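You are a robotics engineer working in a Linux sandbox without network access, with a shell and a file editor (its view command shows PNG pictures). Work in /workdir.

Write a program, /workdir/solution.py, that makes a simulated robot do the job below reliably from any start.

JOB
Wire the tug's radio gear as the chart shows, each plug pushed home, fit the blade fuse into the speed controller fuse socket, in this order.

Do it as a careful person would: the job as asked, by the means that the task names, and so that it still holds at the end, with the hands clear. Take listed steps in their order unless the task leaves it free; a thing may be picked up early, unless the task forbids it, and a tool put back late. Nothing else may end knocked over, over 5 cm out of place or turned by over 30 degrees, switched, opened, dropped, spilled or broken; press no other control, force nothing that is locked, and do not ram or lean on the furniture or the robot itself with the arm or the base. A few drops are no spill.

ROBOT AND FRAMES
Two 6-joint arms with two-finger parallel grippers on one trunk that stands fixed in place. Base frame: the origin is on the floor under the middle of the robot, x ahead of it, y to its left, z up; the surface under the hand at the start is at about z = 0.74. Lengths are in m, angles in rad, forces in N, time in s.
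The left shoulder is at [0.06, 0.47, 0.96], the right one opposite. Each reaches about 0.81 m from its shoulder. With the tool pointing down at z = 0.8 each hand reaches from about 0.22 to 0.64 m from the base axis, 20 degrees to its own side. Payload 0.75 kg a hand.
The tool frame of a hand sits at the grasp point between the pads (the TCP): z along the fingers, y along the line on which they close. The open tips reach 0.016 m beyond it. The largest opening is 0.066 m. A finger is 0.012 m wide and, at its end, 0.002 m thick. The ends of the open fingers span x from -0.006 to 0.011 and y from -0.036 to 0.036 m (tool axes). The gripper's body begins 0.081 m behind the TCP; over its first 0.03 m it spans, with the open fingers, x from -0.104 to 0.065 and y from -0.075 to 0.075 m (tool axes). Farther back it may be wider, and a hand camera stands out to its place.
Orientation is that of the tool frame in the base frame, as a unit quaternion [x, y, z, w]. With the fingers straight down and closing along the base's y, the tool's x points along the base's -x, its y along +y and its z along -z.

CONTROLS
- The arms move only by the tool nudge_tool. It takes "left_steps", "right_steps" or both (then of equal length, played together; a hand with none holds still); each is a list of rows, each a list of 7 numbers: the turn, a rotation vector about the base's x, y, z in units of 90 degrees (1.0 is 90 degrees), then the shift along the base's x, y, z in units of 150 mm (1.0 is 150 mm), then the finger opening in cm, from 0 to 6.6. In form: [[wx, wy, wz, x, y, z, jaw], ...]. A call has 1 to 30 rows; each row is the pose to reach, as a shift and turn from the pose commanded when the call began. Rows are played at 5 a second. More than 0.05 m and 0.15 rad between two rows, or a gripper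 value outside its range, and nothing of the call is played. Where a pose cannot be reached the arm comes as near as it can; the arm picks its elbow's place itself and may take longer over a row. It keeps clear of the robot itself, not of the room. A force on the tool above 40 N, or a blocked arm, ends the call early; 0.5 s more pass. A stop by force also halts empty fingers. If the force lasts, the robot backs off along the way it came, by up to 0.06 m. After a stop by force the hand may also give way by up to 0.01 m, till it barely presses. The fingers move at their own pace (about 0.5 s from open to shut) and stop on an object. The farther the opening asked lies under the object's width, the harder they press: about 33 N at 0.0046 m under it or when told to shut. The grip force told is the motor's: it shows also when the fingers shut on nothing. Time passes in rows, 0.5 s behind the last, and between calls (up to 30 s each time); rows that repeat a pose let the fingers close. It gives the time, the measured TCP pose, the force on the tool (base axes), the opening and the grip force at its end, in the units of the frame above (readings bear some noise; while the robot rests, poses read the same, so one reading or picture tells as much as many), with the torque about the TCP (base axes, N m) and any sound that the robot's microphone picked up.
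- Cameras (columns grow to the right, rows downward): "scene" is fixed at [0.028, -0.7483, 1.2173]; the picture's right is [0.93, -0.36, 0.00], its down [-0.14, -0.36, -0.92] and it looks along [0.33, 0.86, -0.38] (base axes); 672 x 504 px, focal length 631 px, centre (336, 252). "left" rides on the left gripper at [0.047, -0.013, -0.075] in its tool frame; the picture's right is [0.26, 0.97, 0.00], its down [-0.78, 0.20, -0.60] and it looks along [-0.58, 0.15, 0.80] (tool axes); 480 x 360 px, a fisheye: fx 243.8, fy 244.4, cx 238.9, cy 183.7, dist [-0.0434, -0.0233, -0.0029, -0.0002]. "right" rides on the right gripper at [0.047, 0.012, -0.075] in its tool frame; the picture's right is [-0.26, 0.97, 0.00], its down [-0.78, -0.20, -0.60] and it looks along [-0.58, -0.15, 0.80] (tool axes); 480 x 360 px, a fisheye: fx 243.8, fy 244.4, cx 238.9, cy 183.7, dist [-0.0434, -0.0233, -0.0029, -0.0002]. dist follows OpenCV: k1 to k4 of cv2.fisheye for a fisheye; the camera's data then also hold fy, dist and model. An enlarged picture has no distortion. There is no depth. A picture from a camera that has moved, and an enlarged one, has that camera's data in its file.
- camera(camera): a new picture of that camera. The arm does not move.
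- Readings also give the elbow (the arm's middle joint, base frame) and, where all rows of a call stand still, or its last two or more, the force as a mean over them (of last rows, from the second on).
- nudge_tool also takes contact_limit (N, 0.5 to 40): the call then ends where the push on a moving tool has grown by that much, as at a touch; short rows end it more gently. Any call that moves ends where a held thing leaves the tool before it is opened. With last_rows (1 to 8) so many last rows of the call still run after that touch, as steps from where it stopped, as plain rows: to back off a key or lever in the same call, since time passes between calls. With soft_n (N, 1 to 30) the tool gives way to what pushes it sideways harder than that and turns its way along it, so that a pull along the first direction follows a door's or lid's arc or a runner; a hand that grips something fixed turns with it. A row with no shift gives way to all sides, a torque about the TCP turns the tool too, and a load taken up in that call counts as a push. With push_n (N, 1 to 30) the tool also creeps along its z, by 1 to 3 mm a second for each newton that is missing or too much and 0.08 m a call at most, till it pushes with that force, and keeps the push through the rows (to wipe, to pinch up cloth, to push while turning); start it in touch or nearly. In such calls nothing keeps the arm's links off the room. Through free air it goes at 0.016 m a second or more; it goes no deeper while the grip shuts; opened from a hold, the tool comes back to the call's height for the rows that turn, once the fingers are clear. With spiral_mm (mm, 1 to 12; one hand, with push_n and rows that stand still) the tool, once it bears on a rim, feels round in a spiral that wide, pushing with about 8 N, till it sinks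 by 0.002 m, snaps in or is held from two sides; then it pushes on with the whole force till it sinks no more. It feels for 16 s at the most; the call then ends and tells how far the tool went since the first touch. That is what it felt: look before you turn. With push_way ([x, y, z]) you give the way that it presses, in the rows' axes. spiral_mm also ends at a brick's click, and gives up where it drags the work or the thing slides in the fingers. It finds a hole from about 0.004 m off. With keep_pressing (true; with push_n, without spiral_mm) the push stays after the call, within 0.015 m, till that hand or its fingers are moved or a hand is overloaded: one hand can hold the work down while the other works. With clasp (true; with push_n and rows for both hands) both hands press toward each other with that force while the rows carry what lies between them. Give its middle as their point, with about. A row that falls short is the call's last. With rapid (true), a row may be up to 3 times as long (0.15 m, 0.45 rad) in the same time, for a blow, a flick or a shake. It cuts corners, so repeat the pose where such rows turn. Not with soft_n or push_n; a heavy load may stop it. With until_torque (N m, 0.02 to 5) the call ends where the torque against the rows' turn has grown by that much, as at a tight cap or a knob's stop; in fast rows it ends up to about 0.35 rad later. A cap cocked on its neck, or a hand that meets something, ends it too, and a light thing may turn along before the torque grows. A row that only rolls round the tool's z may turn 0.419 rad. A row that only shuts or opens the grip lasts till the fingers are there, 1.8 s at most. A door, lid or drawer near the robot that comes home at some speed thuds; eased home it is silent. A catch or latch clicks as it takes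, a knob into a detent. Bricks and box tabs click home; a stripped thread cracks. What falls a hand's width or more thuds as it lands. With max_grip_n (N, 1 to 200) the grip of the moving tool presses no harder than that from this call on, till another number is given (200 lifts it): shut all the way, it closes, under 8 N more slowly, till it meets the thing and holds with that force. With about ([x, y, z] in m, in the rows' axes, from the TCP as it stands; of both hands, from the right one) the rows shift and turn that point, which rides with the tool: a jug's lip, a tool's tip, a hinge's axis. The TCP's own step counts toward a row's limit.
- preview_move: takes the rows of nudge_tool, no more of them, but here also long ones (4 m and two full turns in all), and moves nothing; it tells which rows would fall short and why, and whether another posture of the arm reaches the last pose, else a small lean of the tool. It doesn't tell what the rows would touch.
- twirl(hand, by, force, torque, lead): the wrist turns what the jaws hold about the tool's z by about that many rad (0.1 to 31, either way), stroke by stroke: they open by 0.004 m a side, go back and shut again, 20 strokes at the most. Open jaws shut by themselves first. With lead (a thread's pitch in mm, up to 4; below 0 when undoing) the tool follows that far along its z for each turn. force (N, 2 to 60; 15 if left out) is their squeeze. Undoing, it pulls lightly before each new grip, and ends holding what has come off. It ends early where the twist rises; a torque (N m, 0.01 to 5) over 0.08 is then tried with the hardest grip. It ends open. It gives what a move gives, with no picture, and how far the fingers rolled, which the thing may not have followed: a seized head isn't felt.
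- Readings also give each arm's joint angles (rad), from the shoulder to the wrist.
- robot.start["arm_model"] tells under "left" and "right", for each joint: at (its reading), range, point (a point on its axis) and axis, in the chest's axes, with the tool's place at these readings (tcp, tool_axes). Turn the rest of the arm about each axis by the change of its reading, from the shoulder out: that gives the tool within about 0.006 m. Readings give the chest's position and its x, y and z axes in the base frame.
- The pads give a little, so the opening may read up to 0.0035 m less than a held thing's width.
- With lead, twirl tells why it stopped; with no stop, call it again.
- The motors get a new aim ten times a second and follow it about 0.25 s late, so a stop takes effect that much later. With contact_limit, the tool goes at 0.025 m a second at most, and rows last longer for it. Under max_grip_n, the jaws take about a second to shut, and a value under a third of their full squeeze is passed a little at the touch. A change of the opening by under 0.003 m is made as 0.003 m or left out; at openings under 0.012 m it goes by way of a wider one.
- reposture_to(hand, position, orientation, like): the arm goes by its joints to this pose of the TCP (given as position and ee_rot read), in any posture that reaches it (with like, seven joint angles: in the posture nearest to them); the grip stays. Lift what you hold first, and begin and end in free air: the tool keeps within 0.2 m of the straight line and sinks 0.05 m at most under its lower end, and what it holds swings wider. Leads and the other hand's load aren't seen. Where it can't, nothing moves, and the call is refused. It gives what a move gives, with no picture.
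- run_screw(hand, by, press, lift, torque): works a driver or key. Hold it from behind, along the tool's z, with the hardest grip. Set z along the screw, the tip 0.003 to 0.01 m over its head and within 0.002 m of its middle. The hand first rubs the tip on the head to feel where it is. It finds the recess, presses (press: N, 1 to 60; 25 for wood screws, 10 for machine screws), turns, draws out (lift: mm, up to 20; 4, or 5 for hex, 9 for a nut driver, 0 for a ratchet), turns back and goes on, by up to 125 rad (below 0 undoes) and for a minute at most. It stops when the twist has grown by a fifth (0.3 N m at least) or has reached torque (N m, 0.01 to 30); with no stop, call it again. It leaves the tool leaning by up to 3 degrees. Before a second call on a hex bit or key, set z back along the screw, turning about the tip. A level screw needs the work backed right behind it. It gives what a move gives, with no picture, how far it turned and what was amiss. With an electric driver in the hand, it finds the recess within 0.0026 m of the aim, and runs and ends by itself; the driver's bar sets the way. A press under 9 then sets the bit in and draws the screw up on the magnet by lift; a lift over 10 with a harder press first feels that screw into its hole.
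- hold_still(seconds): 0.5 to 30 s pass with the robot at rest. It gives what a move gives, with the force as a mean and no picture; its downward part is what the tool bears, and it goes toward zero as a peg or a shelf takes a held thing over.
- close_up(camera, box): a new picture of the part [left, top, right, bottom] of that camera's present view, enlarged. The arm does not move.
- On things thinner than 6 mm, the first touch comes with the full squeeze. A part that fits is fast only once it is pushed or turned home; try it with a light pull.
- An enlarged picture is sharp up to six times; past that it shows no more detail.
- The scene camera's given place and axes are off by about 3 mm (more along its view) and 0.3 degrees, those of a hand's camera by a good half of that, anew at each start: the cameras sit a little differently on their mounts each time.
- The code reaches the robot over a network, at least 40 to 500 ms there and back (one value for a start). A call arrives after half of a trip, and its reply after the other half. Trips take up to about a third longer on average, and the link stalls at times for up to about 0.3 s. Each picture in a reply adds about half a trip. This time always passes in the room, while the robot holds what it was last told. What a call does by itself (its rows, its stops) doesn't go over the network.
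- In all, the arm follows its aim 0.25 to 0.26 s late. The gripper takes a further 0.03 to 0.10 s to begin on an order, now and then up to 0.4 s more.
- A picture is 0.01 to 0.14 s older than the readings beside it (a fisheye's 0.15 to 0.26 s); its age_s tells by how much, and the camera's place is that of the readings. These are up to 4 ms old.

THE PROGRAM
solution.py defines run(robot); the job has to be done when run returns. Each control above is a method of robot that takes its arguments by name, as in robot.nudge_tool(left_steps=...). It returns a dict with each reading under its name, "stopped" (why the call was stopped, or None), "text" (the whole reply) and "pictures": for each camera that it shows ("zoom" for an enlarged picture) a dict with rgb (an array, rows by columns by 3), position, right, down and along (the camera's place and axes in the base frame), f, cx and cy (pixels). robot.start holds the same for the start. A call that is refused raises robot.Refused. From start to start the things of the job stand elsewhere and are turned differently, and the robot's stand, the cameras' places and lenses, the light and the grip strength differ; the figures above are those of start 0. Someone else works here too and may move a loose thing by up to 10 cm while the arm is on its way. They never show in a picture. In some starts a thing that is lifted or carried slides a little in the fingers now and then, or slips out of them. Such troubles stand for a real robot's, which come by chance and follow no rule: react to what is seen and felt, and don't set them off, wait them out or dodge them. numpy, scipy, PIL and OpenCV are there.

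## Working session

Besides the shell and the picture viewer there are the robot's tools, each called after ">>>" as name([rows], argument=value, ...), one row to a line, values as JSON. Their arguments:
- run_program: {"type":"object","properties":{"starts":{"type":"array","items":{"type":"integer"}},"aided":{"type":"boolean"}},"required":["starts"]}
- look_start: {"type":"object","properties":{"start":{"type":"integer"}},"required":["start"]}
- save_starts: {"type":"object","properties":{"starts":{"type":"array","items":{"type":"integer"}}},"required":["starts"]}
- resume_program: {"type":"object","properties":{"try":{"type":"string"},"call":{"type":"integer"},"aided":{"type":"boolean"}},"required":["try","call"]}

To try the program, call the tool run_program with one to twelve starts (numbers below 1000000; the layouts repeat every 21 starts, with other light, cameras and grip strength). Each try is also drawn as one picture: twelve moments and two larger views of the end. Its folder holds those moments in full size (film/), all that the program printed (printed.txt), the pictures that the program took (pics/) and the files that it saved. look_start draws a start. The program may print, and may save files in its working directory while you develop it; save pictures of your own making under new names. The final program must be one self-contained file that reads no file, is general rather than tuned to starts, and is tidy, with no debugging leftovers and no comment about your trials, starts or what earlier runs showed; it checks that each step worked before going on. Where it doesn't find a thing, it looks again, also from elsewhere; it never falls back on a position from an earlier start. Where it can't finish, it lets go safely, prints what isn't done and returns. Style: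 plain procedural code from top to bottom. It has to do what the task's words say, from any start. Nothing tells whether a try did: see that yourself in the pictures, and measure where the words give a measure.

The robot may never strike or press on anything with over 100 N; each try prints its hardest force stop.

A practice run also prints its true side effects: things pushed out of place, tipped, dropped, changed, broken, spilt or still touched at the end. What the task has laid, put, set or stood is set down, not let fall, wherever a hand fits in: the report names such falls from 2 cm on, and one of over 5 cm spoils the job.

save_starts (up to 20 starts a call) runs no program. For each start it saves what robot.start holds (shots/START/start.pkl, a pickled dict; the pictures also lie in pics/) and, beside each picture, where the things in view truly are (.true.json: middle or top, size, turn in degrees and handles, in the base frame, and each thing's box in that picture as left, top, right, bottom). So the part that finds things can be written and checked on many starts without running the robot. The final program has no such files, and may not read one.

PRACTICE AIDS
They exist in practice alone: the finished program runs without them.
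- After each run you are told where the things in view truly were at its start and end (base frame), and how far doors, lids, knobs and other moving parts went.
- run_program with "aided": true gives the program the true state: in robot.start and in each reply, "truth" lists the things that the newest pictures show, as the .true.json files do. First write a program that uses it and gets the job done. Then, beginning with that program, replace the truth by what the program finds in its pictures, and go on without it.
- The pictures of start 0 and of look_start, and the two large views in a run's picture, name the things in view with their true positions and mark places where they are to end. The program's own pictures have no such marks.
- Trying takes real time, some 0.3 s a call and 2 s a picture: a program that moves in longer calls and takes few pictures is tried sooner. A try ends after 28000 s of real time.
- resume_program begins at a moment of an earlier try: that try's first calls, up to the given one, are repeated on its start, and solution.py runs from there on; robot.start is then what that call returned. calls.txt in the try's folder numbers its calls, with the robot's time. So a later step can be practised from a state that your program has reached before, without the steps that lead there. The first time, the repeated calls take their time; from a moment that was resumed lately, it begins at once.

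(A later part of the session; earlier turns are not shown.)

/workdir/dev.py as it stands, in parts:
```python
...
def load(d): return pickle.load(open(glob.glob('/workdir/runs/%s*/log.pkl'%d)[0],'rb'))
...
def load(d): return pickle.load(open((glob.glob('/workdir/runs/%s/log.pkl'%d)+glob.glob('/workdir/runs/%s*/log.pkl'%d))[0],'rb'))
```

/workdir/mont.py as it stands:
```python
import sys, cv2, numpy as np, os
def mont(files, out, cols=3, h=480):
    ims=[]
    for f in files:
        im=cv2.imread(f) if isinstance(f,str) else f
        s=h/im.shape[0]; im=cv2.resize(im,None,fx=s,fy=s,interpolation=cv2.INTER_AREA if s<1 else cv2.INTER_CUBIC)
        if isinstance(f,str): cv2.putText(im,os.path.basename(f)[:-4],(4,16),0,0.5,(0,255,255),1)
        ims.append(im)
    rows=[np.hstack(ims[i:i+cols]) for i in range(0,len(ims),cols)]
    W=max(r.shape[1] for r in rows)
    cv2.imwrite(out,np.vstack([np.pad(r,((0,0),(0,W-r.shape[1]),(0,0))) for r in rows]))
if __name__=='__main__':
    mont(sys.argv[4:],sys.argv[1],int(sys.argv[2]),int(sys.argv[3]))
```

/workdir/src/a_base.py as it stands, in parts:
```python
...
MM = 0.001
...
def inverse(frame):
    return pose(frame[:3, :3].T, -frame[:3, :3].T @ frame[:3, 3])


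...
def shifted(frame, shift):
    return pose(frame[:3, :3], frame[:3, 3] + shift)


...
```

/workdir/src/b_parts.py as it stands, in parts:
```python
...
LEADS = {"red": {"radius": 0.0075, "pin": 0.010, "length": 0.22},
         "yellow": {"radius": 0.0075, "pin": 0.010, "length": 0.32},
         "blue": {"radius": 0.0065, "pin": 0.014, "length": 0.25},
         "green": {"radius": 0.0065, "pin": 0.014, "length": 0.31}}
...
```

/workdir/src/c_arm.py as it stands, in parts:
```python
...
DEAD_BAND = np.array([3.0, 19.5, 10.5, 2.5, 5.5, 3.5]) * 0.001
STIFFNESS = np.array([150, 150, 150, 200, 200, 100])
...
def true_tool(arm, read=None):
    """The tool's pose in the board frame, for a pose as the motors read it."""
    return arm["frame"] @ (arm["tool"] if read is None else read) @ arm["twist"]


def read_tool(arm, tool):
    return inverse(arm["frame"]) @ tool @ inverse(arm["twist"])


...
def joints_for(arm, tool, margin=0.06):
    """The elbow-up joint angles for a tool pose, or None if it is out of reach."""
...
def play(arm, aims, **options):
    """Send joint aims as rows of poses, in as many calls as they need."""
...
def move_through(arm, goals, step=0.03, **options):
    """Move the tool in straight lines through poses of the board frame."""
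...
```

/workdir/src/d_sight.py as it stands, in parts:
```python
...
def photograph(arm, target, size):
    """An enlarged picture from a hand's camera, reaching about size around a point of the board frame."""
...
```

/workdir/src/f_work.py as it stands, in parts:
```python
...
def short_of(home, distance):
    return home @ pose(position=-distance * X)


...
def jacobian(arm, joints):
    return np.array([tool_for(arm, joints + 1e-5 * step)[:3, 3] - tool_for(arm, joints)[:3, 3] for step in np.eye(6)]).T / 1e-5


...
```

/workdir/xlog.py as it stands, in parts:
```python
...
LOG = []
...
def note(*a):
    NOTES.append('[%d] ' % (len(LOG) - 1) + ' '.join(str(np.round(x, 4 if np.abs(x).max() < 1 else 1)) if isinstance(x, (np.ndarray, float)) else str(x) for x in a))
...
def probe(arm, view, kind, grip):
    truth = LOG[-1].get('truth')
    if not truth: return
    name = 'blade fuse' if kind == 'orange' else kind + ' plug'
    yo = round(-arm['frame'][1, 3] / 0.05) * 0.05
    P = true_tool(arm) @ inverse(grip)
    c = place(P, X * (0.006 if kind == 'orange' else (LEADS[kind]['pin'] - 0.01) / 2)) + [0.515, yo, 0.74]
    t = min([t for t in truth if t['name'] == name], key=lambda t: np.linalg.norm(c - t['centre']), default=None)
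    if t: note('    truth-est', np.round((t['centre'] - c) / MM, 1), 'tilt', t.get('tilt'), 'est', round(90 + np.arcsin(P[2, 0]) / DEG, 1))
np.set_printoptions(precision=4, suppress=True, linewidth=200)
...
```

```bash
cd /workdir; cat src/b_parts.py src/c_arm.py
```

```text
# ---------------------------------------------------------------- the parts
# The frame of a plug or of the fuse is in the middle of its body, with x toward
# the pin or the blades.

LEADS = {"red": {"radius": 0.0075, "pin": 0.010, "length": 0.22},
         "yellow": {"radius": 0.0075, "pin": 0.010, "length": 0.32},
         "blue": {"radius": 0.0065, "pin": 0.014, "length": 0.25},
         "green": {"radius": 0.0065, "pin": 0.014, "length": 0.31}}
HALF_BODY, SLEEVE = 0.014, 0.010
FUSE, BLADES = np.array([0.0105, 0.0145, 0.0045]), 0.012
FINGERTIP = np.array([0.0081, 0, 0.0165])


def arc_marks(kind, x, radius, angles, outward):
    """Outline marks on a circle about the x axis; outward is a share along the axis and one away from it."""
    rims = [np.array([0, np.cos(angle), np.sin(angle)]) for angle in angles]
    return [(kind, x * X + radius * rim, np.cross(X, rim), outward[0] * X + outward[1] * rim) for rim in rims]


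def plug_outline(colour, eye):
    radius, off_axis, chamfer = 0.993 * LEADS[colour]["radius"], np.hypot(eye[1], eye[2]), 0.0006
    facing, side = np.arctan2(eye[2], eye[1]), np.arccos(min(radius / off_axis, 1))
    marks = []
    for angle in (facing - side, facing + side):
        rim = np.array([0, np.cos(angle), np.sin(angle)])
        marks += line_marks(colour, radius * rim - 0.013 * X, radius * rim + 0.013 * X, rim, 14)
        marks += line_marks("dark", 0.00355 * rim - 0.017 * X, 0.00277 * rim - 0.024 * X, rim, 6)
    near = facing + side * np.linspace(-0.8, 0.8, 16)
    far = facing + np.pi + np.outer([-1, 1], np.linspace(0.75, 1.3, 5)).ravel()
    for end in (-1, 1):
        endwise = abs(eye[0] - end * HALF_BODY) > 0.7 * off_axis
        circle = end * (HALF_BODY - chamfer * endwise), radius - chamfer * (not endwise)
        if end * eye[0] < HALF_BODY:
            marks += arc_marks(colour, *circle, near, (end, 0))
        else:
            marks += arc_marks(colour, *circle, far, (0, 1))
    if eye[0] < -2 * HALF_BODY:
        marks += arc_marks(colour, -HALF_BODY, 0.00388, near[1::2], (0, -1))
        marks += arc_marks(colour, -HALF_BODY - SLEEVE, 0.0018, near[3:-3:2], (1, 0))
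    return marks


def ring_outline(name):
    angles = np.linspace(0, 2 * np.pi, 32, endpoint=False)
    return (arc_marks("white", 0, 0.0072, angles, (0, 1))
            + arc_marks("white", 0, 0.00355 if SOCKETS[name] > 0.05 else 0.0025, angles[::2], (0, -1)))


def fuse_outline(eye):
    """The edges between those faces of the fuse's body that show and those that do not."""
    marks = []
    for along, a, b in ((0, 1, 2), (1, 0, 2), (2, 0, 1)):
        for sign_a, sign_b in itertools.product((-1, 1), repeat=2):
            if (sign_a * eye[a] > FUSE[a]) != (sign_b * eye[b] > FUSE[b]):
                outward = sign_a * np.eye(3)[a] + sign_b * np.eye(3)[b]
                middle, half = outward * (FUSE - 0.0002), np.eye(3)[along] * (FUSE - 0.001)
                marks += line_marks("orange", middle - half, middle + half, outward, int(FUSE[along] / 0.0007))
    return marks


def finger_outline(opening):
    marks = []
    for side in (-1, 1):
        rear = FINGERTIP + side * (opening / 2 - 0.0001) * Y
        outer, front = rear + side * 0.0021 * Y, rear + [-0.0096, -side * 0.0001, -0.0002]
        for corner, rise, outward in ((outer, [0.2, side * 0.442, -1], side * Y), (front, [-0.365, side * 0.103, -1], -X)):
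            marks += line_marks("dark", corner + 0.001 * np.array(rise), corner + 0.016 * np.array(rise), outward, 14)
        marks += line_marks("dark", 0.9 * rear + 0.1 * front, 0.1 * rear + 0.9 * front, Z, 10)
    return marks


def finger_corners(opening, heights):
    """Corners of the two fingers' sections at heights above the tips, in the tool frame."""
    return np.array([[[x, side * y, FINGERTIP[2] - h] for h in heights
                      for x in (FINGERTIP[0] + 0.2 * h, -0.0015 - 0.365 * h)
                      for y in (opening / 2, opening / 2 + 0.0021 + 0.442 * h)] for side in (-1, 1)])


def box_corners(box):
    return np.array(list(itertools.product(*np.transpose(box))))


def seated_block(colour, socket):
    radius = LEADS[colour]["radius"]
    return np.array([[-2 * HALF_BODY - SLEEVE, -radius, -radius], [0, radius, radius]]) + [0, SOCKETS[socket], SOCKET_Z]


# ---------------------------------------------------------------- the arms
# Each joint rests within a dead band of its aim. Rows lead the joints by half
# of that band, and a move ends with the aim back in the band's middle.

TOOL_ON_WRIST = np.array([[0, 0, 1], [0, 1, 0], [-1, 0, 0]], float)
DEAD_BAND = np.array([3.0, 19.5, 10.5, 2.5, 5.5, 3.5]) * 0.001
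STIFFNESS = np.array([150, 150, 150, 200, 200, 100])
JOINTS = [0, 1, 3, 4, 5, 6]
OPEN = 0.066


def make_arm(robot, hand):
    start = robot.start
    model = start["arm_model"][hand]
    shoulder, elbow, wrist = np.array(model["point"])[[1, 3, 5]]
    arm = {"robot": robot, "hand": hand, "side": -1 if hand == "left" else 1,
           "shoulder": shoulder + start["chest position"], "limits": np.array(model["range"])[JOINTS],
           "lengths": np.linalg.norm([elbow - shoulder, wrist - elbow, model["tcp"] - wrist], axis=1),
           "bend": np.arctan2(np.hypot(*(elbow - shoulder)[:2]), (elbow - shoulder)[2]) - model["at"][1],
           "lead": np.zeros(6), "jaw": OPEN, "frame": np.eye(4), "twist": np.eye(4),
           "lens": start["pictures"][hand], "gains": np.ones(3, np.float32), "offset": np.zeros(3)}
    take_readings(arm, start)
    arm["mount"] = inverse(arm["tool"]) @ camera_pose(arm["lens"])
    return arm


def true_tool(arm, read=None):
    """The tool's pose in the board frame, for a pose as the motors read it."""
    return arm["frame"] @ (arm["tool"] if read is None else read) @ arm["twist"]


def read_tool(arm, tool):
    return inverse(arm["frame"]) @ tool @ inverse(arm["twist"])


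def take_readings(arm, reply):
    hand = arm["hand"]
    arm["tool"] = pose(Rotation.from_quat(reply[hand + "_ee_rot"]).as_matrix(), reply[hand + "_position"])
    arm["opening"] = reply[hand + "_opening"]
    read = np.array(reply[hand + "_joint angles"])[JOINTS]
    solved = joints_for(arm, arm["tool"], margin=-0.1)
    arm["joints"] = solved if solved is not None and abs(solved - read).max() < 0.01 else read


def tool_for(arm, joints):
    side, (upper, fore, hand) = arm["side"], arm["lengths"]
    base = turn(Z * side * joints[0])
    forearm = base @ turn(Y * (joints[1] + joints[2] - np.pi / 2))
    tool = forearm @ turn(X * side * joints[3]) @ turn(Y * joints[4]) @ turn(X * side * joints[5]) @ TOOL_ON_WRIST
    return pose(tool, arm["shoulder"] + base @ turn(Y * (joints[1] + arm["bend"])) @ Z * upper
                + forearm[:, 0] * fore + tool[:, 2] * hand)


def joints_for(arm, tool, margin=0.06):
    """The elbow-up joint angles for a tool pose, or None if it is out of reach."""
    side, (upper, fore, hand) = arm["side"], arm["lengths"]
    wrist = tool[:3, 3] - hand * tool[:3, 2] - arm["shoulder"]
    span = np.linalg.norm(wrist)
    if not 0.1 < span < upper + fore - 1e-4:
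        return None
    bearing = np.arctan2(wrist[1], wrist[0])
    slope = np.arccos(wrist[2] / span) - np.arccos((span ** 2 + upper ** 2 - fore ** 2) / (2 * span * upper))
    fold = np.arccos((span ** 2 - upper ** 2 - fore ** 2) / (2 * upper * fore))
    rest = (turn(Z * bearing) @ turn(Y * (slope + fold - np.pi / 2))).T @ tool[:3, :3] @ TOOL_ON_WRIST.T
    joints = np.array([side * bearing, slope - arm["bend"], fold + arm["bend"],
                       side * np.arctan2(rest[1, 0], -rest[2, 0]), np.arccos(np.clip(rest[0, 0], -1, 1)),
                       side * np.arctan2(rest[0, 1], rest[0, 2])])
    if (joints < arm["limits"][:, 0] + margin).any() or (joints > arm["limits"][:, 1] - margin).any():
        return None
    return joints


def line_to(arm, goal, step, first):
    """Joint angles along a straight line of the TCP to the goal, or None if a part is out of reach."""
    last = joints_for(arm, goal, margin=0.01)
    if last is None:
        return None
    here = tool_for(arm, first)
    count = int(np.ceil(max(np.linalg.norm(goal[:3, 3] - here[:3, 3]) / step, abs(last - first).max() / (4.5 * step), 1)))
    swing = turn_vector(goal @ inverse(here))
    small = np.linalg.norm(swing) < 0.5 and abs(last - first).max() < 1.5
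    path = []
    for share in np.arange(1, count + 1) / count:
        blend = first + share * (last - first)
        rotation = turn(share * swing) @ here[:3, :3] if small else tool_for(arm, blend)[:3, :3]
        joints = joints_for(arm, pose(rotation, here[:3, 3] + share * (goal[:3, 3] - here[:3, 3])), margin=0)
        path.append(joints if joints is not None and abs(joints - blend).max() < 1 else blend)
    return path


def play(arm, aims, **options):
    """Send joint aims as rows of poses, in as many calls as they need."""
    origin = tool_for(arm, arm["joints"] + arm["lead"])
    poses, last = [], origin
    for aim in aims:
        goal = tool_for(arm, aim)
        change = np.r_[turn_vector(goal @ inverse(last)), goal[:3, 3] - last[:3, 3]]
        count = int(max(np.linalg.norm(change[:3]) / 0.145, np.linalg.norm(change[3:]) / 0.048)) + 1
        poses += [varied(last, change * (k + 1) / count) for k in range(count)]
        last = goal
    for part in np.array_split(np.array(poses), (len(poses) + 19) // 20):
        rows = [[*(turn_vector(p @ inverse(origin)) / (np.pi / 2)), *((p[:3, 3] - origin[:3, 3]) / 0.15),
                 100 * arm["jaw"]] for p in part]
        reply = arm["robot"].nudge_tool(**{arm["hand"] + "_steps": np.array(rows).tolist()}, **options)
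        origin = part[-1]
        if reply["stopped"]:
            break
    take_readings(arm, reply)
    arm["lead"] = np.zeros(6) if reply["stopped"] else aims[-1] - arm["joints"]
    return reply


def follow(arm, path, **options):
    """Move along a path of joint angles and come to rest at its end."""
    aims, lead, last = [], np.zeros(6), arm["joints"]
    for joints in path:
        way = np.sign(joints - last) * (abs(joints - last) > 0.0003)
        lead = np.where(way != 0, way * DEAD_BAND, lead)
        aims += [joints + lead] if aims else [last + lead, joints + lead]
        last = joints
    reply = play(arm, aims + [aims[-1]] * 3 + [last], **options)
    arm["lead"] = np.zeros(6)
    return reply


def move_through(arm, goals, step=0.03, **options):
    """Move the tool in straight lines through poses of the board frame."""
    path = [arm["joints"]]
    for goal in goals:
        line = line_to(arm, read_tool(arm, goal), step, path[-1])
        if line is None:
            raise RuntimeError("a pose is out of the " + arm["hand"] + " arm's reach")
        path += line
    return follow(arm, path[1:], **options)


def settle_at(arm, goal, within=0.7 * MM, step=0.015):
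    for _ in range(4):
        if move_through(arm, [goal], step)["stopped"]:
            return False
        if np.linalg.norm(goal[:3, 3] - true_tool(arm)[:3, 3]) < within:
            break
    return True


def set_jaw(arm, opening, **options):
    arm["jaw"], lead = opening, arm["lead"]
    reply = play(arm, [arm["joints"] + lead] * 3, **options)
    arm["lead"] = arm["lead"] * lead.any()
    return reply


def hand_axes(heading, pitch=0.0, roll=0.0):
    """Tool axes with the hand camera looking along a heading, the fingers pitched toward it."""
    return turn(Z * heading) @ turn(X * roll) @ turn(-Y * pitch) @ np.diag([-1.0, 1.0, -1.0])
```

```bash
cd /workdir; cat src/d_sight.py
```

```text
# ---------------------------------------------------------------- looking

TABLE = 0.74
TABLE_GRID = np.stack(np.meshgrid(np.arange(-0.38, 0, MM), np.arange(-0.44, 0.44, MM), [0], indexing="ij"), -1)[:, :, 0]


def photograph(arm, target, size):
    """An enlarged picture from a hand's camera, reaching about size around a point of the board frame."""
    aim = place(inverse(true_tool(arm) @ arm["mount"]), target)
    half = np.clip(arm["lens"]["f"] * np.arctan(size / np.linalg.norm(aim)), 28, 170)
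    height, width = arm["lens"]["rgb"].shape[:2]
    middle = np.clip(pixels(arm["lens"], aim), half, [width - half, height - half])
    box = [int(edge) for edge in (*(middle - half), *(middle + half))]
    view = dict(arm["robot"].close_up(camera=arm["hand"], box=box)["pictures"]["zoom"])
    creep = view["position"] - place(arm["tool"], arm["mount"][:3, 3])
    read = shifted(arm["tool"], creep)
    view["mount"] = pose(position=-arm["offset"]) @ inverse(read) @ camera_pose(view)
    view["pose"], view["opening"] = true_tool(arm, read) @ view["mount"], arm["opening"]
    view["image"] = cv2.GaussianBlur(view["rgb"] * arm["gains"], (0, 0), 0.8)
    return view


def calibrate_hand(arm):
    """Balance the camera's colours on the grey table, and find where the fingertips are before it."""
    view = photograph(arm, place(true_tool(arm), FINGERTIP), 0.055)
    colours = view["rgb"].reshape(-1, 3).astype(np.float32)
    top, bottom = colours.max(1), colours.min(1)
    grey = colours[(top > 90) & (top < 250) & (bottom > 0.7 * top)]
    balance = np.median(grey / grey.mean(1, keepdims=True), 0)
    arm["gains"] = 1 / balance
    tool = view["pose"] @ inverse(view["mount"])
    fingers, seen = fit_outline(view, lambda eye: finger_outline(view["opening"]), tool,
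                                [1e-4] * 3 + [0.004] * 3, {k: (0.006, 9) for k in (3, 4, 5)})
    if seen > 0.6:
        arm["offset"] = arm["offset"] + place(inverse(tool), fingers[:3, 3])
    return seen > 0.6


def sight_board(view, doubt, prior=None):
    """The camera's pose in the board frame as the marks on the gear tell it, or None."""
    prior = view["pose"] if prior is None else prior
    rough = search_board(view, prior, doubt)
    if rough is None:
        return None
    camera, marks = refine_board(view, prior, doubt, rough)
    return camera if marks >= 5 else None


def calibrate_arm(arm, view, camera):
    """Make the arm's readings agree with the camera pose found for its picture."""
    believed, tool = view["pose"] @ inverse(view["mount"]), camera @ inverse(view["mount"])
    arm["twist"] = arm["twist"] @ pose(believed[:3, :3].T @ tool[:3, :3])
    arm["frame"] = shifted(arm["frame"], tool[:3, 3] - believed[:3, 3])
    view["pose"] = camera


def find_gear(arm):
    """Find the red speed controller, and from it the board frame. Until then the arm works in the base frame."""
    grid = np.stack(np.meshgrid(np.arange(0.3, 0.75, 0.004), np.arange(-0.5, 0.5, 0.004), [TABLE + 0.055]), -1)[:, :, 0]
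    view = photograph(arm, place(true_tool(arm), [-0.07, 0, 0.3]), 0.25)
    spots = pixels(view, place(inverse(view["pose"]), grid))
    red = (sample(feature(view, "red"), spots) > 0.5) & in_picture(view, spots)
    red = cv2.morphologyEx(cv2.morphologyEx(red.astype(np.uint8), cv2.MORPH_CLOSE, disc(3)), cv2.MORPH_OPEN, disc(7))
    count, labels = cv2.connectedComponents(red)
    for blob in sorted((labels == k for k in range(1, count)), key=np.sum, reverse=True):
        origin = grid[blob].mean(0) - [0.012, 0.0675, 0.055]
        camera = sight_board(view, (3 * DEG, 0.012), shifted(view["pose"], -origin))
        if camera is not None:
            calibrate_arm(arm, view, camera)
            return True
    return False


def disc(size):
    return cv2.getStructuringElement(cv2.MORPH_ELLIPSE, (size, size))


def obstacles(seated):
    return np.array([*BLOCKS, *(seated_block(colour, socket) for socket, colour in seated.items())])


def mask_view(view, seated):
    """Note where in a picture the table is not hidden by the fingers, the gear or the plugs in it."""
    fingers = place(inverse(view["mount"]), finger_corners(view["opening"], [-0.001, 0.07]))
    blocks = [place(inverse(view["pose"]), box_corners(block + [[-0.002], [0.002]])) for block in obstacles(seated)]
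    hidden = np.zeros(view["rgb"].shape[:2], np.uint8)
    for corners in [*fingers, *blocks]:
        if corners[:, 2].max() > 0.02:
            spots = pixels(view, np.maximum(corners, [-1, -1, 0.01]))
            cv2.fillConvexPoly(hidden, cv2.convexHull(spots.astype(np.int32)), 1)
    view["open"] = 1 - cv2.dilate(hidden, disc(7)).astype(np.float32)


def look_up(view, image, points):
    """What an image of a view shows at points of the board frame, and 0 where they are hidden."""
    spots = pixels(view, place(inverse(view["pose"]), points))
    flat = spots.reshape(-1, spots.shape[-2], 2)
    return sample(image * view["open"], flat).reshape(spots.shape[:-1]) * in_picture(view, spots)


def blackness(view):
    if "black" not in view:
        top = view["image"].max(2)
        table = np.percentile(top[view["open"] > 0.5], 60)
        view["black"] = ramp(top / np.float32(table), 0.5, 0.36).astype(np.float32)
    return view["black"]


def blobs(view, colour, height, width):
    """The points of the patches of a colour that are at least a width across, on a level above the table."""
    maps = {name: look_up(view, feature(view, name), TABLE_GRID + height * Z) > 0.5 for name in {colour, *LEADS}}
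    own = maps.pop(colour).astype(np.uint8)
    own |= cv2.morphologyEx(own, cv2.MORPH_CLOSE, disc(11)) & cv2.dilate(np.any(list(maps.values()), 0).astype(np.uint8), disc(3))
    own = cv2.morphologyEx(cv2.morphologyEx(own, cv2.MORPH_CLOSE, disc(3)), cv2.MORPH_OPEN, disc(int(width / MM) | 1))
    count, labels = cv2.connectedComponents(own)
    return [TABLE_GRID[labels == k] + height * Z for k in range(1, count)]


def lying(points):
    """A level frame in the middle of the points, with x along their length."""
    along = np.linalg.eigh(np.cov(points[:, :2].T))[1][:, 1]
    return pose(turn(Z * np.arctan2(along[1], along[0])), points.mean(0))


def find_plugs(view, colour):
    """The plugs of a colour that lie on the table: (pose, share of the outline seen)."""
    def cable_side(plug):
        sleeve = place(plug, np.outer(np.linspace(-0.017, -0.022, 6), X))
        cable = place(plug, [[[x, y, 0] for y in np.linspace(-0.005, 0.005, 11)] for x in np.linspace(-0.026, -0.033, 8)])
        return look_up(view, blackness(view), sleeve).mean() + look_up(view, feature(view, colour), cable).max(1).mean()

    found = []
    for points in blobs(view, colour, LEADS[colour]["radius"], 0.008):
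        if 150 < len(points) < 1000:
            plug = max((lying(points) @ pose(turn(Z * way)) for way in (0, np.pi)), key=cable_side)
            plug, seen = fit_outline(view, lambda eye: plug_outline(colour, eye), plug,
                                     [1e-4, 0.06, 0.3, 0.01, 0.01, 0.003], {2: (0.3, 7), 3: (0.004, 5), 4: (0.002, 3)})
            if seen > 0.45 and cable_side(plug) > 0.5:
                found.append((plug, seen))
    return found


def blade_contrast(view, fuse):
    """How much the places of the fuse's blades stand out, in shades of grey, from what is around them."""
    across = np.array([-0.0135, -0.0105, -0.0055, -0.0025, 0.0025, 0.0055, 0.0105, 0.0135])
    sides = [[[x, y, 0] for x in FUSE[0] + np.linspace(0.004, 0.011, 8)] for y in across]
    ends = [[[FUSE[0] + BLADES + dx, side * y, 0] for y in np.linspace(0.005, 0.011, 8)]
            for side in (-1, 1) for dx in (-0.0015, 0.0015)]
    points = place(fuse, sides + ends)
    grey = np.log(look_up(view, view["image"].mean(2), points) + 10)
    plain = np.prod([1 - look_up(view, feature(view, name), points) for name in HUES], 0) * (grey > 3)
    return (np.minimum(abs(grey[::2] - grey[1::2]), 0.2) * plain[::2] * plain[1::2]).mean()


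def find_fuses(view):
    found = []
    for points in blobs(view, "orange", FUSE[2], 0.01):
        if 350 < len(points) < 1100:
            middle, _, angle = cv2.minAreaRect((points[:, :2] / MM).astype(np.float32))
            fits = [fit_outline(view, fuse_outline, pose(turn(Z * (angle * DEG + way)), [*np.multiply(middle, MM), FUSE[2]]),
                                [0.06, 0.06, 0.3, 0.01, 0.01, 0.003], {2: (0.2, 5)}) for way in (0, np.pi / 2)]
            fuse, seen = max(fits, key=lambda fit: fit[1])
            if seen > 0.5:
                found.append((max((fuse, fuse @ pose(turn(Z * np.pi))), key=lambda way: blade_contrast(view, way)), seen))
    return found


def find_parts(view, kind):
    return find_fuses(view) if kind == "orange" else find_plugs(view, kind)


def colour_maps(view, kinds):
    return {kind: (look_up(view, feature(view, kind), TABLE_GRID + 0.003 * Z) > 0.5).astype(np.uint8) for kind in kinds}


def meeting_places(view, kinds):
    """Where things of different colours touch or cross."""
    near = sum(cv2.dilate(cv2.morphologyEx(own, cv2.MORPH_OPEN, disc(2)), disc(9)) for own in colour_maps(view, kinds).values())
    count, labels = cv2.connectedComponents(cv2.dilate((near > 1).astype(np.uint8), disc(15)))
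    return [TABLE_GRID[labels == k].mean(0) for k in range(1, count)]


def covered_leads(view, kinds):
    """The leads that are cut in two, in a close view, by something lying across them."""
    maps = colour_maps(view, kinds)
    sleeves = (look_up(view, blackness(view), TABLE_GRID + 0.003 * Z) > 0.5).astype(np.uint8)
    covered = set()
    for colour in set(kinds) & set(LEADS):
        others = cv2.dilate(sum(maps[kind] for kind in kinds if kind != colour), disc(7)) > 0
        own = cv2.morphologyEx(maps[colour], cv2.MORPH_OPEN, disc(2))
        labels = cv2.connectedComponents(own | cv2.dilate(cv2.morphologyEx(sleeves, cv2.MORPH_OPEN, disc(4)), disc(4)))[1]
        if len(set(labels[others & (own > 0)])) > 1:
            covered.add(colour)
    return covered


def gaze(position, target):
    """A tool pose from which the hand camera sees a target between the open fingers' tips and the picture's edge."""
    sight = target - position - [-0.05, 0, 0.07]
    return pose(hand_axes(0, np.arctan2(sight[0], -sight[2]) - 8 * DEG, np.arctan2(sight[1], -sight[2])), position)


def perch(arm):
    """The pose, high over its half of the table, where an arm looks on and is out of the other's way."""
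    side = -arm["side"]
    position = place(arm["frame"], [0.28, side * 0.17, TABLE + 0.42])
    position[1] = side * max(side * position[1], 0.13)
    return gaze(position, np.array([-0.15, side * 0.17, 0]))


def take_stock(views, kinds):
    """The loose parts in the views, each with the view that shows it best."""
    parts = []
    found = [{"kind": kind, "pose": part, "seen": seen, "view": view}
             for view in views for kind in kinds for part, seen in find_parts(view, kind)]
    for part in sorted(found, key=lambda part: np.linalg.norm((part["pose"] - part["view"]["pose"])[:3, 3]) - 0.3 * part["seen"]):
        twins = [other for other in parts if other["kind"] == part["kind"]]
        if all(np.linalg.norm((part["pose"] - other["pose"])[:2, 3]) > 0.02 for other in twins):
            parts.append(part)
    return parts
```

```bash
cd /workdir; cat src/e_plan.py src/f_work.py
```

```text
# ---------------------------------------------------------------- planning
# A grip is the pose of the tool in the frame of the part that it holds.

GRIPPER_BODY = np.array([[x, y, -0.081] for x in np.linspace(-0.104, 0.065, 20) for y in np.linspace(-0.075, 0.075, 18)])


def half_sizes(kind):
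    return FUSE if kind == "orange" else np.array([HALF_BODY, LEADS[kind]["radius"], LEADS[kind]["radius"]])


def make_grip(kind, pitch, inset):
    """The grip with the fingertips level with the part's underside, an inset ahead of its rear end."""
    half, axes = half_sizes(kind), hand_axes(0, pitch)
    return pose(axes, [inset - half[0], 0, -half[2]] - axes @ FINGERTIP)


def clearance(tool, opening, blocks):
    """How far the fingers and the gripper's body stay from the gear, and the body from the table."""
    fingers = finger_corners(opening, np.arange(0, 0.075, 0.008)).reshape(-1, 2, 2, 3)
    fingers = np.linspace(fingers[:, 0], fingers[:, 1], 4).reshape(-1, 3)
    points = place(tool, np.r_[fingers, GRIPPER_BODY])[:, None]
    return min(np.maximum(blocks[:, 0] - points, points - blocks[:, 1]).max(2).min(), points[len(fingers):, 0, 2].min() - 0.015)


def strain(arm, tool, easy):
    """A cost for reaching a pose, which grows as the wrist gets farther than easy from the shoulder."""
    tool = read_tool(arm, tool)
    span = np.linalg.norm(tool[:3, 3] - arm["lengths"][2] * tool[:3, 2] - arm["shoulder"])
    joints = joints_for(arm, tool, 0.1) if span < 0.592 else None
    if joints is None or joints[4] < 0.2:
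        return np.inf
    return 0.3 * (max(span - easy, 0) / 0.02) ** 2 + max(0.5 - joints[4], 0) * 2


def clutter(part, inset, opening):
    """How much lies where the open fingers come down beside a part."""
    view, half = part["view"], half_sizes(part["kind"])
    if "coloured" not in view:
        view["coloured"] = np.max([feature(view, kind) for kind in HUES], 0)
    along, across = inset - half[0] + np.linspace(-0.003, 0.012, 11), np.arange(half[1] + 0.001, opening / 2 + 0.01, MM)
    points = np.stack(np.meshgrid(along, np.r_[-across, across], [0.003 - half[2]]), -1)[:, :, 0]
    eye = place(inverse(part["pose"]), view["pose"][:3, 3])
    over = meet_plane(eye, points - eye, 0.7 * half[2] * Z, Z)
    shows = (abs(over[..., 1]) > half[1] + 0.001) & (over[..., 1] * points[..., 1] > 0)
    under_tips = abs(points[..., 1]) < opening / 2 + 0.0045
    points = place(part["pose"], points)
    loose = look_up(view, view["coloured"], points) * np.where(under_tips, 1, 0.15)
    solid = look_up(view, blackness(view), points) * np.where(under_tips, 2, 1)
    return ((loose + solid) * shows).sum() / 30


def grip_choices(arm, part, pitches, blocks):
    """The ways an arm can take a part from the table: (cost, grip, opening)."""
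    width = 2 * half_sizes(part["kind"])[1]
    insets = (0.002, 0.006) if part["kind"] == "orange" else (0.002, 0.006, 0.011)
    crowding = {(inset, width + gap): clutter(part, inset, width + gap) + 30 * (inset - 0.002) + 0.4e-5 / gap ** 2 * 3
                for inset in insets for gap in (0.005, 0.008, 0.012)}
    choices = []
    for (pitch, dislike), inset in itertools.product(pitches.items(), insets):
        grip = make_grip(part["kind"], pitch * DEG, inset)
        tool = part["pose"] @ grip
        cost = dislike + max(strain(arm, tool, 0.555), strain(arm, shifted(tool, HOVER * Z), 0.555))
        fitting = [(crowded, opening) for (at, opening), crowded in crowding.items()
                   if at == inset and cost < np.inf and clearance(tool, opening, blocks) > 0.002]
        if fitting:
            choices.append((cost + min(fitting)[0], grip, min(fitting)[1]))
    return choices


def home_pose(kind, socket, roll=0.0):
    """Where a part sits when it is pushed home."""
    if kind == "orange":
        return pose(turn(Z * np.pi) @ turn(Y * np.pi / 2), FUSE_SOCKET + FUSE[0] * Z)
    return pose(turn(X * roll), [-HALF_BODY - 0.001, SOCKETS[socket], SOCKET_Z])


def best_roll(arm, kind, socket, grip, blocks):
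    """The cost of pushing a part home with a grip, and the roll about its axis that makes it least."""
    choices = [(np.inf, 0.0)]
    for roll in [0] if kind == "orange" else arm["side"] * DEG * np.array([0, 8, 16, 23, 30]):
        tool = home_pose(kind, socket, roll) @ grip
        cost = strain(arm, tool, 0.53) + 0.6 * (roll / (30 * DEG)) ** 2
        if cost < min(choices)[0] and clearance(tool, 2 * half_sizes(kind)[1] + 0.005, blocks) > 0.001:
            choices.append((cost, roll))
    return min(choices)


def open_sockets(kind, seated):
    return ["fuse"] if kind == "orange" else [socket for socket in CHART[kind] if socket not in seated]


def direct_moves(arms, part, seated):
    """The ways to take a part straight to one of its sockets."""
    kind, blocks = part["kind"], obstacles(seated)
    moves = []
    for arm in arms:
        for cost, grip, opening in grip_choices(arm, part, FUSE_PITCHES if kind == "orange" else PLUG_PITCHES, blocks):
            for socket in open_sockets(kind, seated):
                pushing, roll = best_roll(arm, kind, socket, grip, blocks)
                if kind != "orange" and len(open_sockets(kind, seated)) == 2:
                    pushing += 0.8 * ((part["pose"][1, 0] > 0) != (socket == CHART[kind][0]))
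                if pushing < np.inf:
                    moves.append({"cost": cost + pushing, "arm": arm, "part": part, "grip": grip,
                                  "opening": opening, "socket": socket})
    return moves


HOVER = 0.055
PLUG_PITCHES = {4: 0.5, 12: 0.0, 20: 0.1, 28: 0.6}
FUSE_PITCHES = {38: 0.3, 43: 0.0}


# ---------------------------------------------------------------- the work

def go_to_perch(arm):
    arm["jaw"] = OPEN
    here = true_tool(arm)
    move_through(arm, [shifted(here, max(0.12 - here[2, 3], 0) * Z), perch(arm)], 0.045)
    arm["perched"] = True


def set_up(robot):
    """Both arms, calibrated against the gear and perched."""
    arms = [make_arm(robot, hand) for hand in HANDS]
    for arm in arms:
        move_through(arm, [pose(hand_axes(0, -10 * DEG), [0.30, -0.17 * arm["side"], TABLE + 0.28])], 0.045)
    for arm in arms:
        side = -arm["side"]
        note("hand", calibrate_hand(arm), arm["offset"] / MM)
        for y, pitch in ((0.17, 32), (0.1, 38), (0.25, 28), (0.1, 24)):
            move_through(arm, [pose(hand_axes(0, pitch * DEG), [0.30, y * side, TABLE + 0.28])], 0.045)
            if find_gear(arm):
                break
        else:
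            raise RuntimeError("the radio gear was not found")
        move_through(arm, [pose(hand_axes(0, 15 * DEG), [-0.07, 0.13 * side, 0.13])])
        recalibrate(arm, 0.13 * side)
        go_to_perch(arm)
    return arms


def recalibrate(arm, y):
    view = photograph(arm, np.array([0, y, 0.05]), 0.09)
    camera = sight_board(view, (2 * DEG, 0.004))
    if camera is not None:
        calibrate_arm(arm, view, camera)
    note("calib", arm["hand"], camera is not None, turn_vector(arm["twist"]) / DEG, arm["frame"][:3, 3])
    return view


def survey(arms, seated, kinds):
    """Look over the table from both perches: the loose parts, and the leads that something lies across."""
    views, places = [], []
    for arm in arms:
        if not arm["perched"]:
            go_to_perch(arm)
    for arm in arms:
        view = photograph(arm, np.array([-0.14, -0.17 * arm["side"], 0]), 0.22)
        camera = sight_board(view, (1.5 * DEG, 0.003))
        view["fix"] = np.eye(4) if camera is None else camera @ inverse(view["pose"])
        view["pose"] = view["fix"] @ view["pose"]
        mask_view(view, seated)
        views.append(view)
    covered = set()
    for arm, view in zip(arms, views) if len(set(kinds) & set(LEADS)) > 1 else []:
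        for spot in meeting_places(view, kinds):
            if -arm["side"] * spot[1] > -0.02 and all(np.linalg.norm(spot - other) > 0.025 for other in places):
                places.append(spot)
                close = photograph(arm, place(inverse(view["fix"]), spot), 0.05)
                close["pose"] = view["fix"] @ close["pose"]
                mask_view(close, seated)
                covered |= covered_leads(close, kinds)
    return take_stock(views, kinds), covered, views


def look_again(arm, part, seated, size, within):
    """The part as the hand's camera sees it now, or None if it is no longer there."""
    view = photograph(arm, part["pose"][:3, 3], size)
    mask_view(view, seated)
    for found in take_stock([view], [part["kind"]]):
        change = inverse(part["pose"]) @ found["pose"]
        if np.linalg.norm(change[:2, 3]) < within and change[0, 0] > 0.8:
            note("again", change[:3, 3] / MM, turn_vector(change) / DEG, found["pose"][2, 3], found["seen"])
            return found
    return None


def pick_up(move, seated):
    """Take a part from the table; True if it is in the fingers."""
    arm, part, grip = move["arm"], move["part"], move["grip"]
    arm["perched"] = False
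    hover = shifted(part["pose"] @ grip, HOVER * Z)
    move_through(arm, [shifted(hover, 0.04 * Z), hover], 0.04)
    part = look_again(arm, part, seated, 0.05, 0.03)
    if part is None:
        return False
    choices = [other for other in direct_moves([arm], part, seated) if other["socket"] == move["socket"]]
    if not choices:
        return False
    move.update(min(choices, key=lambda other: other["cost"]))
    grip = move["grip"]
    note("grip", move["cost"], "pitch", np.arcsin(grip[0, 2]) / DEG, "inset", (place(grip, FINGERTIP)[0] + 0.014) / MM, "open", move["opening"])
    arm["jaw"] = move["opening"]
    move_through(arm, [shifted(part["pose"] @ grip, height * Z) for height in (HOVER, 0.02)], 0.02)
    part = look_again(arm, part, seated, 0.03, 0.008)
    if part is None:
        return False
    tool = part["pose"] @ grip
    if np.linalg.norm((tool - true_tool(arm))[:2, 3]) > 0.0015:
        settle_at(arm, shifted(tool, 0.02 * Z), 0.001)
    move_through(arm, [shifted(tool, -0.0015 * Z)], 0.007)
    note("down", (inverse(tool) @ true_tool(arm))[:3, 3] / MM)
    set_jaw(arm, 0)
    width = 2 * half_sizes(part["kind"])[1]
    note("shut", arm["opening"])
    if not width - 0.004 < arm["opening"] < width + 0.001:
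        set_jaw(arm, move["opening"])
        return False
    move_through(arm, [shifted(true_tool(arm), 0.07 * Z)], 0.02)
    return True


def measure_grip(arm, view, kind, grip, sure):
    """The grip as the picture shows it, or None if the part is not seen in the fingers."""
    tool = view["pose"] @ inverse(view["mount"])
    prior = tool @ inverse(grip)
    outline = fuse_outline if kind == "orange" else lambda eye: plug_outline(kind, eye)
    if sure:
        part, seen = fit_outline(view, outline, prior, [1e-4, 0.02, 0.01, 0.0005, 0.0005, 0.0005])
        note("  held", turn_vector(inverse(prior) @ part) / DEG, (inverse(prior) @ part)[:3, 3] / MM, seen)
    if not sure or seen < 0.6:
        part, seen = fit_outline(view, outline, prior, [1e-4, 0.3, 0.02, 0.004, 0.001, 0.002],
                                 {1: (0.5, 17), 3: (0.008, 9), 5: (0.004, 5)})
        note("  found", turn_vector(inverse(prior) @ part) / DEG, (inverse(prior) @ part)[:3, 3] / MM, seen)
    return inverse(part) @ tool if seen > 0.5 else None


def sight_socket(arm, view, socket, doubt):
    """Shift the arm's calibration so that the socket's ring is where the picture shows it."""
    prior = pose(position=[-0.0005, SOCKETS[socket], SOCKET_Z])
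    ring, seen = fit_outline(view, lambda eye: ring_outline(socket), prior, [1e-4] * 3 + [doubt] * 3,
                             {4: (3 * doubt, 13), 5: (3 * doubt, 13)})
    note("  ring", (ring - prior)[:3, 3] / MM, seen)
    if seen > 0.5:
        arm["frame"] = shifted(arm["frame"], (prior - ring)[:3, 3])
    return seen > 0.5


def short_of(home, distance):
    return home @ pose(position=-distance * X)


def plug_in(move, seated):
    """Carry a plug to its socket and push it home."""
    arm, kind, socket, grip = move["arm"], move["part"]["kind"], move["socket"], move["grip"]
    pin, blocks = LEADS[kind]["pin"], obstacles(seated)
    home = home_pose(kind, socket, best_roll(arm, kind, socket, grip, blocks)[1])
    stops = [(0.16, 0.04)] * (len(open_sockets(kind, seated)) == 2) + [(0.07, 0.04), (0.06, 0)]
    move_through(arm, [shifted(short_of(home, back), up * Z) @ grip for back, up in stops], 0.03)
    for step, gap in enumerate((0.045, 0.022, 0.005)):
        if step:
            settle_at(arm, short_of(home, pin + gap) @ grip, 0.0015 if gap > 0.01 else 0.0007)
        held = place(true_tool(arm) @ inverse(grip), (0.008 + gap / 3) * X)
        view = photograph(arm, held, 0.027)
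        grip = measure_grip(arm, view, kind, grip, step > 0)
        if grip is None:
            return False
        sight_socket(arm, view, socket, (0.004, 0.002, 0.0007)[step])
        probe(arm, view, kind, grip)
    settle_at(arm, short_of(home, pin + 0.004) @ grip, 0.0006)
    note("ENTER", kind, socket, "roll", turn_vector(home)[0] / DEG)
    state(arm=arm, grip=grip, home=home, kind=kind, socket=socket)
    done = push_home(arm, home, grip, kind)
    note("RESULT", kind, socket, done)
    probe(arm, photograph(arm, home[:3, 3], 0.03), kind, grip)
    set_jaw(arm, 2 * LEADS[kind]["radius"] + 0.006)
    here = true_tool(arm)
    away = here @ pose(position=-0.03 * Z)
    move_through(arm, [away], 0.01)
    arm["jaw"] = OPEN
    move_through(arm, [shifted(away, [-0.04, 0, 0.05])])
    recalibrate(arm, SOCKETS[socket])
    return done


def jacobian(arm, joints):
    return np.array([tool_for(arm, joints + 1e-5 * step)[:3, 3] - tool_for(arm, joints)[:3, 3] for step in np.eye(6)]).T / 1e-5


def push_home(arm, home, grip, kind):
    pin = LEADS[kind]["pin"]
    move_through(arm, [short_of(home, pin - 0.003) @ grip], 0.004)
    way = arm["frame"][:3, :3].T @ home[:3, 0]
    for force in (0, 5, 10, 14, 18, 21, 24):
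        off = inverse(home) @ true_tool(arm) @ inverse(grip)
        joints = joints_for(arm, read_tool(arm, short_of(home, -off[0, 3] - 0.0015) @ grip), 0)
        aim = joints + np.clip((joints - arm["joints"]) / 0.0008, -1, 1) * DEAD_BAND + jacobian(arm, joints).T @ way * force / STIFFNESS
        reply = play(arm, [(arm["joints"] + arm["lead"] + aim) / 2, aim])
        off = inverse(home) @ true_tool(arm) @ inverse(grip)
        note("  push", force, np.round((home[:3, :3] @ off[:3, 3]) / MM, 1), np.round(home[:3, :3] @ turn_vector(off) / DEG, 1), reply[arm["hand"] + "_ft_force"])
        if "snap" in reply["text"] or reply["stopped"]:
            break
    play(arm, [arm["joints"]] * 2)
    arm["lead"] = np.zeros(6)
    return "snap" in reply["text"]


def main(robot):
    arms = set_up(robot)
    seated = {}
    for _ in range(ROUNDS):
        left = [colour for colour in LEADS if open_sockets(colour, seated)]
        if not left:
            break
        begun = [colour for colour in left if len(open_sockets(colour, seated)) == 1]
        parts, covered, views = survey(arms, seated, begun or left + ["orange"])
        note("SURVEY", covered, [(p["kind"], np.round(p["pose"][:2, 3] / MM).tolist(), round(np.arctan2(p["pose"][1, 0], p["pose"][0, 0]) / DEG)) for p in parts])
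        moves = [move for part in parts if part["kind"] in LEADS for move in direct_moves(arms, part, seated)]
        if not moves:
            note("no move")
            break
        move = min(moves, key=lambda move: move["cost"] + 3 * (move["part"]["kind"] in covered) - 3 * move["part"]["pose"][0, 3])
        note("MOVE", move["arm"]["hand"], move["part"]["kind"], move["part"]["pose"][:2, 3], move["socket"], move["cost"])
        if pick_up(move, seated) and plug_in(move, seated):
            seated[move["socket"]] = move["part"]["kind"]
    note("SEATED", seated)
    for arm in arms:
        go_to_perch(arm)
```

```bash
cd /workdir; ls runs | tail -8; cat runs/020_start0/notes.txt; ls runs/020_start0 runs/020_start0/film; cat build.sh xcommon.py | head -50
```

```text
018_start4
018_start8
019_start1
019_start12
019_start8
020_start0
020_start13
020_start20
[3] hand True [-2.3 -0.8 -0.4]
[7] calib left True [ 1.9 -1.  -0.6] [-0.5192 -0.003  -0.7403]
[9] hand True [-1.9 -1.2 -0.3]
[13] calib right False [ 0.1 -1.2 -2.5] [-0.5166  0.0041 -0.7407]
[17] SURVEY set() [('yellow', [-253.0, -165.0], -91), ('yellow', [-245.0, 199.0], 89), ('green', [-232.0, 100.0], 97), ('green', [-188.0, -252.0], -82), ('orange', [-165.0, 206.0], 120), ('red', [-107.0, 292.0], 107), ('blue', [-94.0, 11.0], 101), ('blue', [-41.0, -278.0], -78), ('red', [-30.0, 39.0], -72), ('orange', [-47.0, -403.0], -47)]
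[17] MOVE right blue [-0.0413 -0.278 ] CH2 0.1833
[19] again [-0.8 -4.1 -2.3] [ 0.1 -2.3 -1.1] 0.0046 0.9873
[19] grip 0.7816 pitch 12.0 inset 2.0 open 0.025
[21] again [-0.8  1.5  0.5] [ 0.002   0.4712 -0.0644] 0.0051 0.9873
[26] down [ 0.3  3.  -1. ]
[27] shut 0.0113
[31]   found [-0.  -2.1  0. ] [-0.0308 -0.3587 -0.6507] 0.6203
[31]   ring [ 0.5  3.2 -0.5] 0.3333
[31]     truth-est [-0.2 -4.3  0.9] tilt 90 est 90.7
[36]   held [ 0.     -0.1039  0.0247] [-0.0345  0.0067 -0.0249] 0.7722
[36]   ring [-0.5  3.3 -0.4] 0.5625
[36]     truth-est [ 0.2 -0.7  0.8] tilt 90 est 90.1
[41]   held [ 0.     -0.1164 -0.0278] [-0.099   0.0891  0.0493] 0.9114
[41]   ring [ 0.1303 -0.1568  0.2677] 0.7917
[41]     truth-est [-0.2 -0.4  1.7] tilt 89 est 90.0
[45] ENTER blue CH2 roll 8.0
[47]   push 0 [-11.1   0.3  -0.8] [ 0.3 -0.1  0.6] [12.2, 11.5, -3.9]
[48]   push 5 [-9.   0.4  0.4] [ 0.4 -0.1 -0. ] [-16.7, -8.6, 0.0]
[49]   push 10 [-5.8  0.7  1.1] [ 0.5  0.1 -0.2] [-23.4, -11.1, -0.8]
[50]    <50> stopped in row 2 (right hand): the force on the tool passed its limit at 40 N (the readings are from after the stop); the commanded pose is now the measured one []
[50]   push 14 [-5.9  1.1  1.3] [ 0.4  1.  -0.4] [3.5, 3.4, 3.2]
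[51] RESULT blue CH2 False
[52]     truth-est [-0.1 -1.1  0.7] tilt 85 est 89.0
[56] calib right True [ 0.5 -1.5 -2.4] [-0.5161  0.0009 -0.7415]
[60] SURVEY set() [('yellow', [-253.0, -165.0], -91), ('yellow', [-245.0, 200.0], 89), ('green', [-232.0, 100.0], 97), ('green', [-188.0, -252.0], -82), ('orange', [-165.0, 206.0], 120), ('blue', [-100.0, 41.0], 25), ('red', [-107.0, 292.0], 107), ('red', [-31.0, 39.0], -72)]
[60] MOVE left red [-0.1075  0.2923] battery OUT 0.0833
[63] again [4.8 1.  1.4] [ 0.  -2.  -0.6] 0.0069 1.0
[63] grip 0.2306 pitch 12.0 inset 2.0 open 0.027
[65] again [-2.3  1.3  1.1] [ 0.0112  0.9313 -0.0483] 0.0078 1.0
[69] down [-1.5  0.9 -0.8]
[70] shut 0.0135
[74]   found [0.     0.4537 0.2704] [-2.6  0.3 -1. ] 0.4177
[79] SURVEY set() [('yellow', [-245.0, 199.0], 89), ('green', [-232.0, 99.0], 97), ('yellow', [-253.0, -165.0], -91), ('orange', [-168.0, 208.0], 127), ('green', [-188.0, -252.0], -82), ('red', [-93.0, 228.0], 10), ('blue', [-109.0, 54.0], 39), ('red', [-68.0, 72.0], -9)]
[79] MOVE left red [-0.068  0.072] BATT 0.1358
[81] again [-1.1 -0.2 -1. ] [-0.  -2.2  0.2] 0.0052 0.9494
[81] grip 0.1428 pitch 12.0 inset 2.0 open 0.027
[83] again [-0.9  0.2  1.1] [-0.   1.3  0. ] 0.0062 0.9367
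[84] down [-1.  -1.3 -0.4]
[85] shut 0.0135
[88]   found [ 0.  -1.2 -0.1] [-0.4445  0.3143 -0.5201] 0.519
[88]   ring [-2.3 -0.7 -0.9] 0.9583
[88]     truth-est [-0.6  0.2  1.8] tilt 91 est 91.6
[93]   held [-0.      0.0005 -0.1521] [ 0.0103 -0.0983 -0.0467] 0.481
[93]   found [-0.      0.3608 -0.2814] [ 0.2504 -0.0692 -0.4773] 0.519
[93]   ring [-0.6243  0.0179 -0.8828] 0.9583
[93]     truth-est [-1.5  0.4  1.4] tilt 90 est 90.1
[98]   held [ 0.     -0.3992  0.0234] [-0.0809 -0.0615  0.1069] 0.6329
[98]   ring [ 0.1107 -0.4469  0.1697] 0.7708
[98]     truth-est [-0.7 -0.3  1.4] tilt 90 est 90.4
[102] ENTER red BATT roll -8.0
[104]   push 0 [-7.2 -0.  -1.7] [-0.2 -0.1 -0.5] [9.8, -11.6, -0.8]
[105]   push 5 [-6.1 -0.2 -1.3] [-0.1 -0.2 -0.2] [-19.6, 10.2, -0.9]
[106]   push 10 [-5.  -0.2 -1.1] [-0.   0.2  0.1] [-25.3, 12.7, -2.1]
[107]   push 14 [-2.5 -0.1  1.7] [-0.   0.3  0. ] [-25.6, 7.8, -5.0]
[108]    <108> stopped in row 2 (left hand): the force on the tool passed its limit at 40 N (the readings are from after the stop); the commanded pose is now the measured one []
[108]   push 18 [-2.6  0.2  1.8] [-0.2  0.4  0.4] [1.5, -0.1, 2.6]
[109] RESULT red BATT False
[110]     truth-est [-1.4 -0.2  1.1] tilt 83 est 89.6
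[114] calib left True [ 2.1 -0.9 -0.7] [-0.5175 -0.003  -0.7387]
[114] SEATED {}
real 188 s
runs/020_start0:
calls.txt
film
film.png
log.pkl
notes.txt
pics
printed.txt
solution.py

runs/020_start0/film:
00_0s.png
01_23s.png
02_34s.png
03_52s.png
04_64s.png
05_82s.png
06_95s.png
07_113s.png
08_129s.png
09_157s.png
10_175s.png
11_203s.png
cd /workdir; cat src/*.py $1 xlog.py > solution.py; python3 -c "import solution"
```

```bash
cd /workdir; cat > x8.py <<'EOF'
ROUNDS = 3
REPLAY = ('020_start0', 102)
ZOFF = -0.0015
def push_home(arm, home, grip, kind):
    if len(LOG) < 100: return old_push(arm, home, grip, kind)
    pin = LEADS[kind]["pin"]
    target = shifted(home, ZOFF * Z)
    move_through(arm, [short_of(target, pin - 0.003) @ grip], 0.004)
    way = arm["frame"][:3, :3].T @ home[:3, 0]
    force = 0
    for step in range(30):
        before = inverse(target) @ true_tool(arm) @ inverse(grip)
        joints = joints_for(arm, read_tool(arm, short_of(target, -before[0, 3] - 0.001) @ grip), 0)
        aim = joints + np.clip((joints - arm["joints"]) / 0.0008, -1, 1) * DEAD_BAND + jacobian(arm, joints).T @ way * force / STIFFNESS
        q0 = arm['joints']
        reply = play(arm, [aim, aim])
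        off = inverse(target) @ true_tool(arm) @ inverse(grip)
        note("  push", force, np.round((home[:3, :3] @ off[:3, 3]) / MM, 1), np.round((arm['joints'] - q0) * 1000, 1), reply[arm["hand"] + "_ft_force"])
        if step % 2 == 0 or "snap" in reply["text"]: probe(arm, photograph(arm, home[:3, 3], 0.03), kind, grip)
        if "snap" in reply["text"] or reply["stopped"]:
            break
        advance = off[0, 3] - before[0, 3]
        force += 1 if advance < 0.0005 else -0.5 if advance > 0.0015 else 0
    play(arm, [arm["joints"]] * 2)
    probe(arm, photograph(arm, home[:3, 3], 0.03), kind, grip)
    raise SystemError
EOF
python3 - <<'EOF'
s=open('/workdir/x8.py').read()
open('/workdir/x8.py','w').write('old_push = push_home\n'+s)
s=open('/workdir/xlog.py').read()
s=s.replace("""    if t: note('    truth-est', np.round((t['centre'] - c) / MM, 1),""","""    if t: note('    truth-est', np.round((t['centre'] - c) / MM, 1), 'at', np.round((np.array(t['centre']) - [0.515, yo, 0.74]) / MM, 1),""")
open('/workdir/xlog.py','w').write(s)
EOF
./mk x8.py; ./py - <<'EOF'
from dev import *
L=load('020_start0')
print([t for t in L[110]['truth'] if 'red' in t['name']])
print(L[110]['truth'][0].keys(), [t['name'] for t in L[110]['truth']])
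EOF
```

```text
[{'name': 'red lead', 'centre': [0.396, 0.16, 0.763], 'corners': [[0.36, 0.19, 0.743], [0.453, 0.115, 0.788], [0.474, 0.113, 0.787], [0.396, 0.232, 0.747]], 'top_z': 0.788}, {'name': 'red plug', 'centre': [0.417, 0.238, 0.748], 'size': [0.015, 0.015, 0.048], 'yaw': 105.0, 'tilt': 90, 'foot_top_z': [0.737, 0.758]}, {'name': 'red plug', 'centre': [0.496, 0.113, 0.785], 'size': [0.015, 0.015, 0.048], 'yaw': 104.0, 'tilt': 83, 'foot_top_z': [0.772, 0.798]}]
dict_keys(['name', 'centre', 'corners', 'top_z']) ['red lead', 'red plug', 'red plug', 'yellow lead', 'yellow plug', 'yellow plug', 'blue lead', 'blue plug', 'blue plug', 'green lead', 'green plug', 'green plug', 'blade fuse', 'wiring chart']
```

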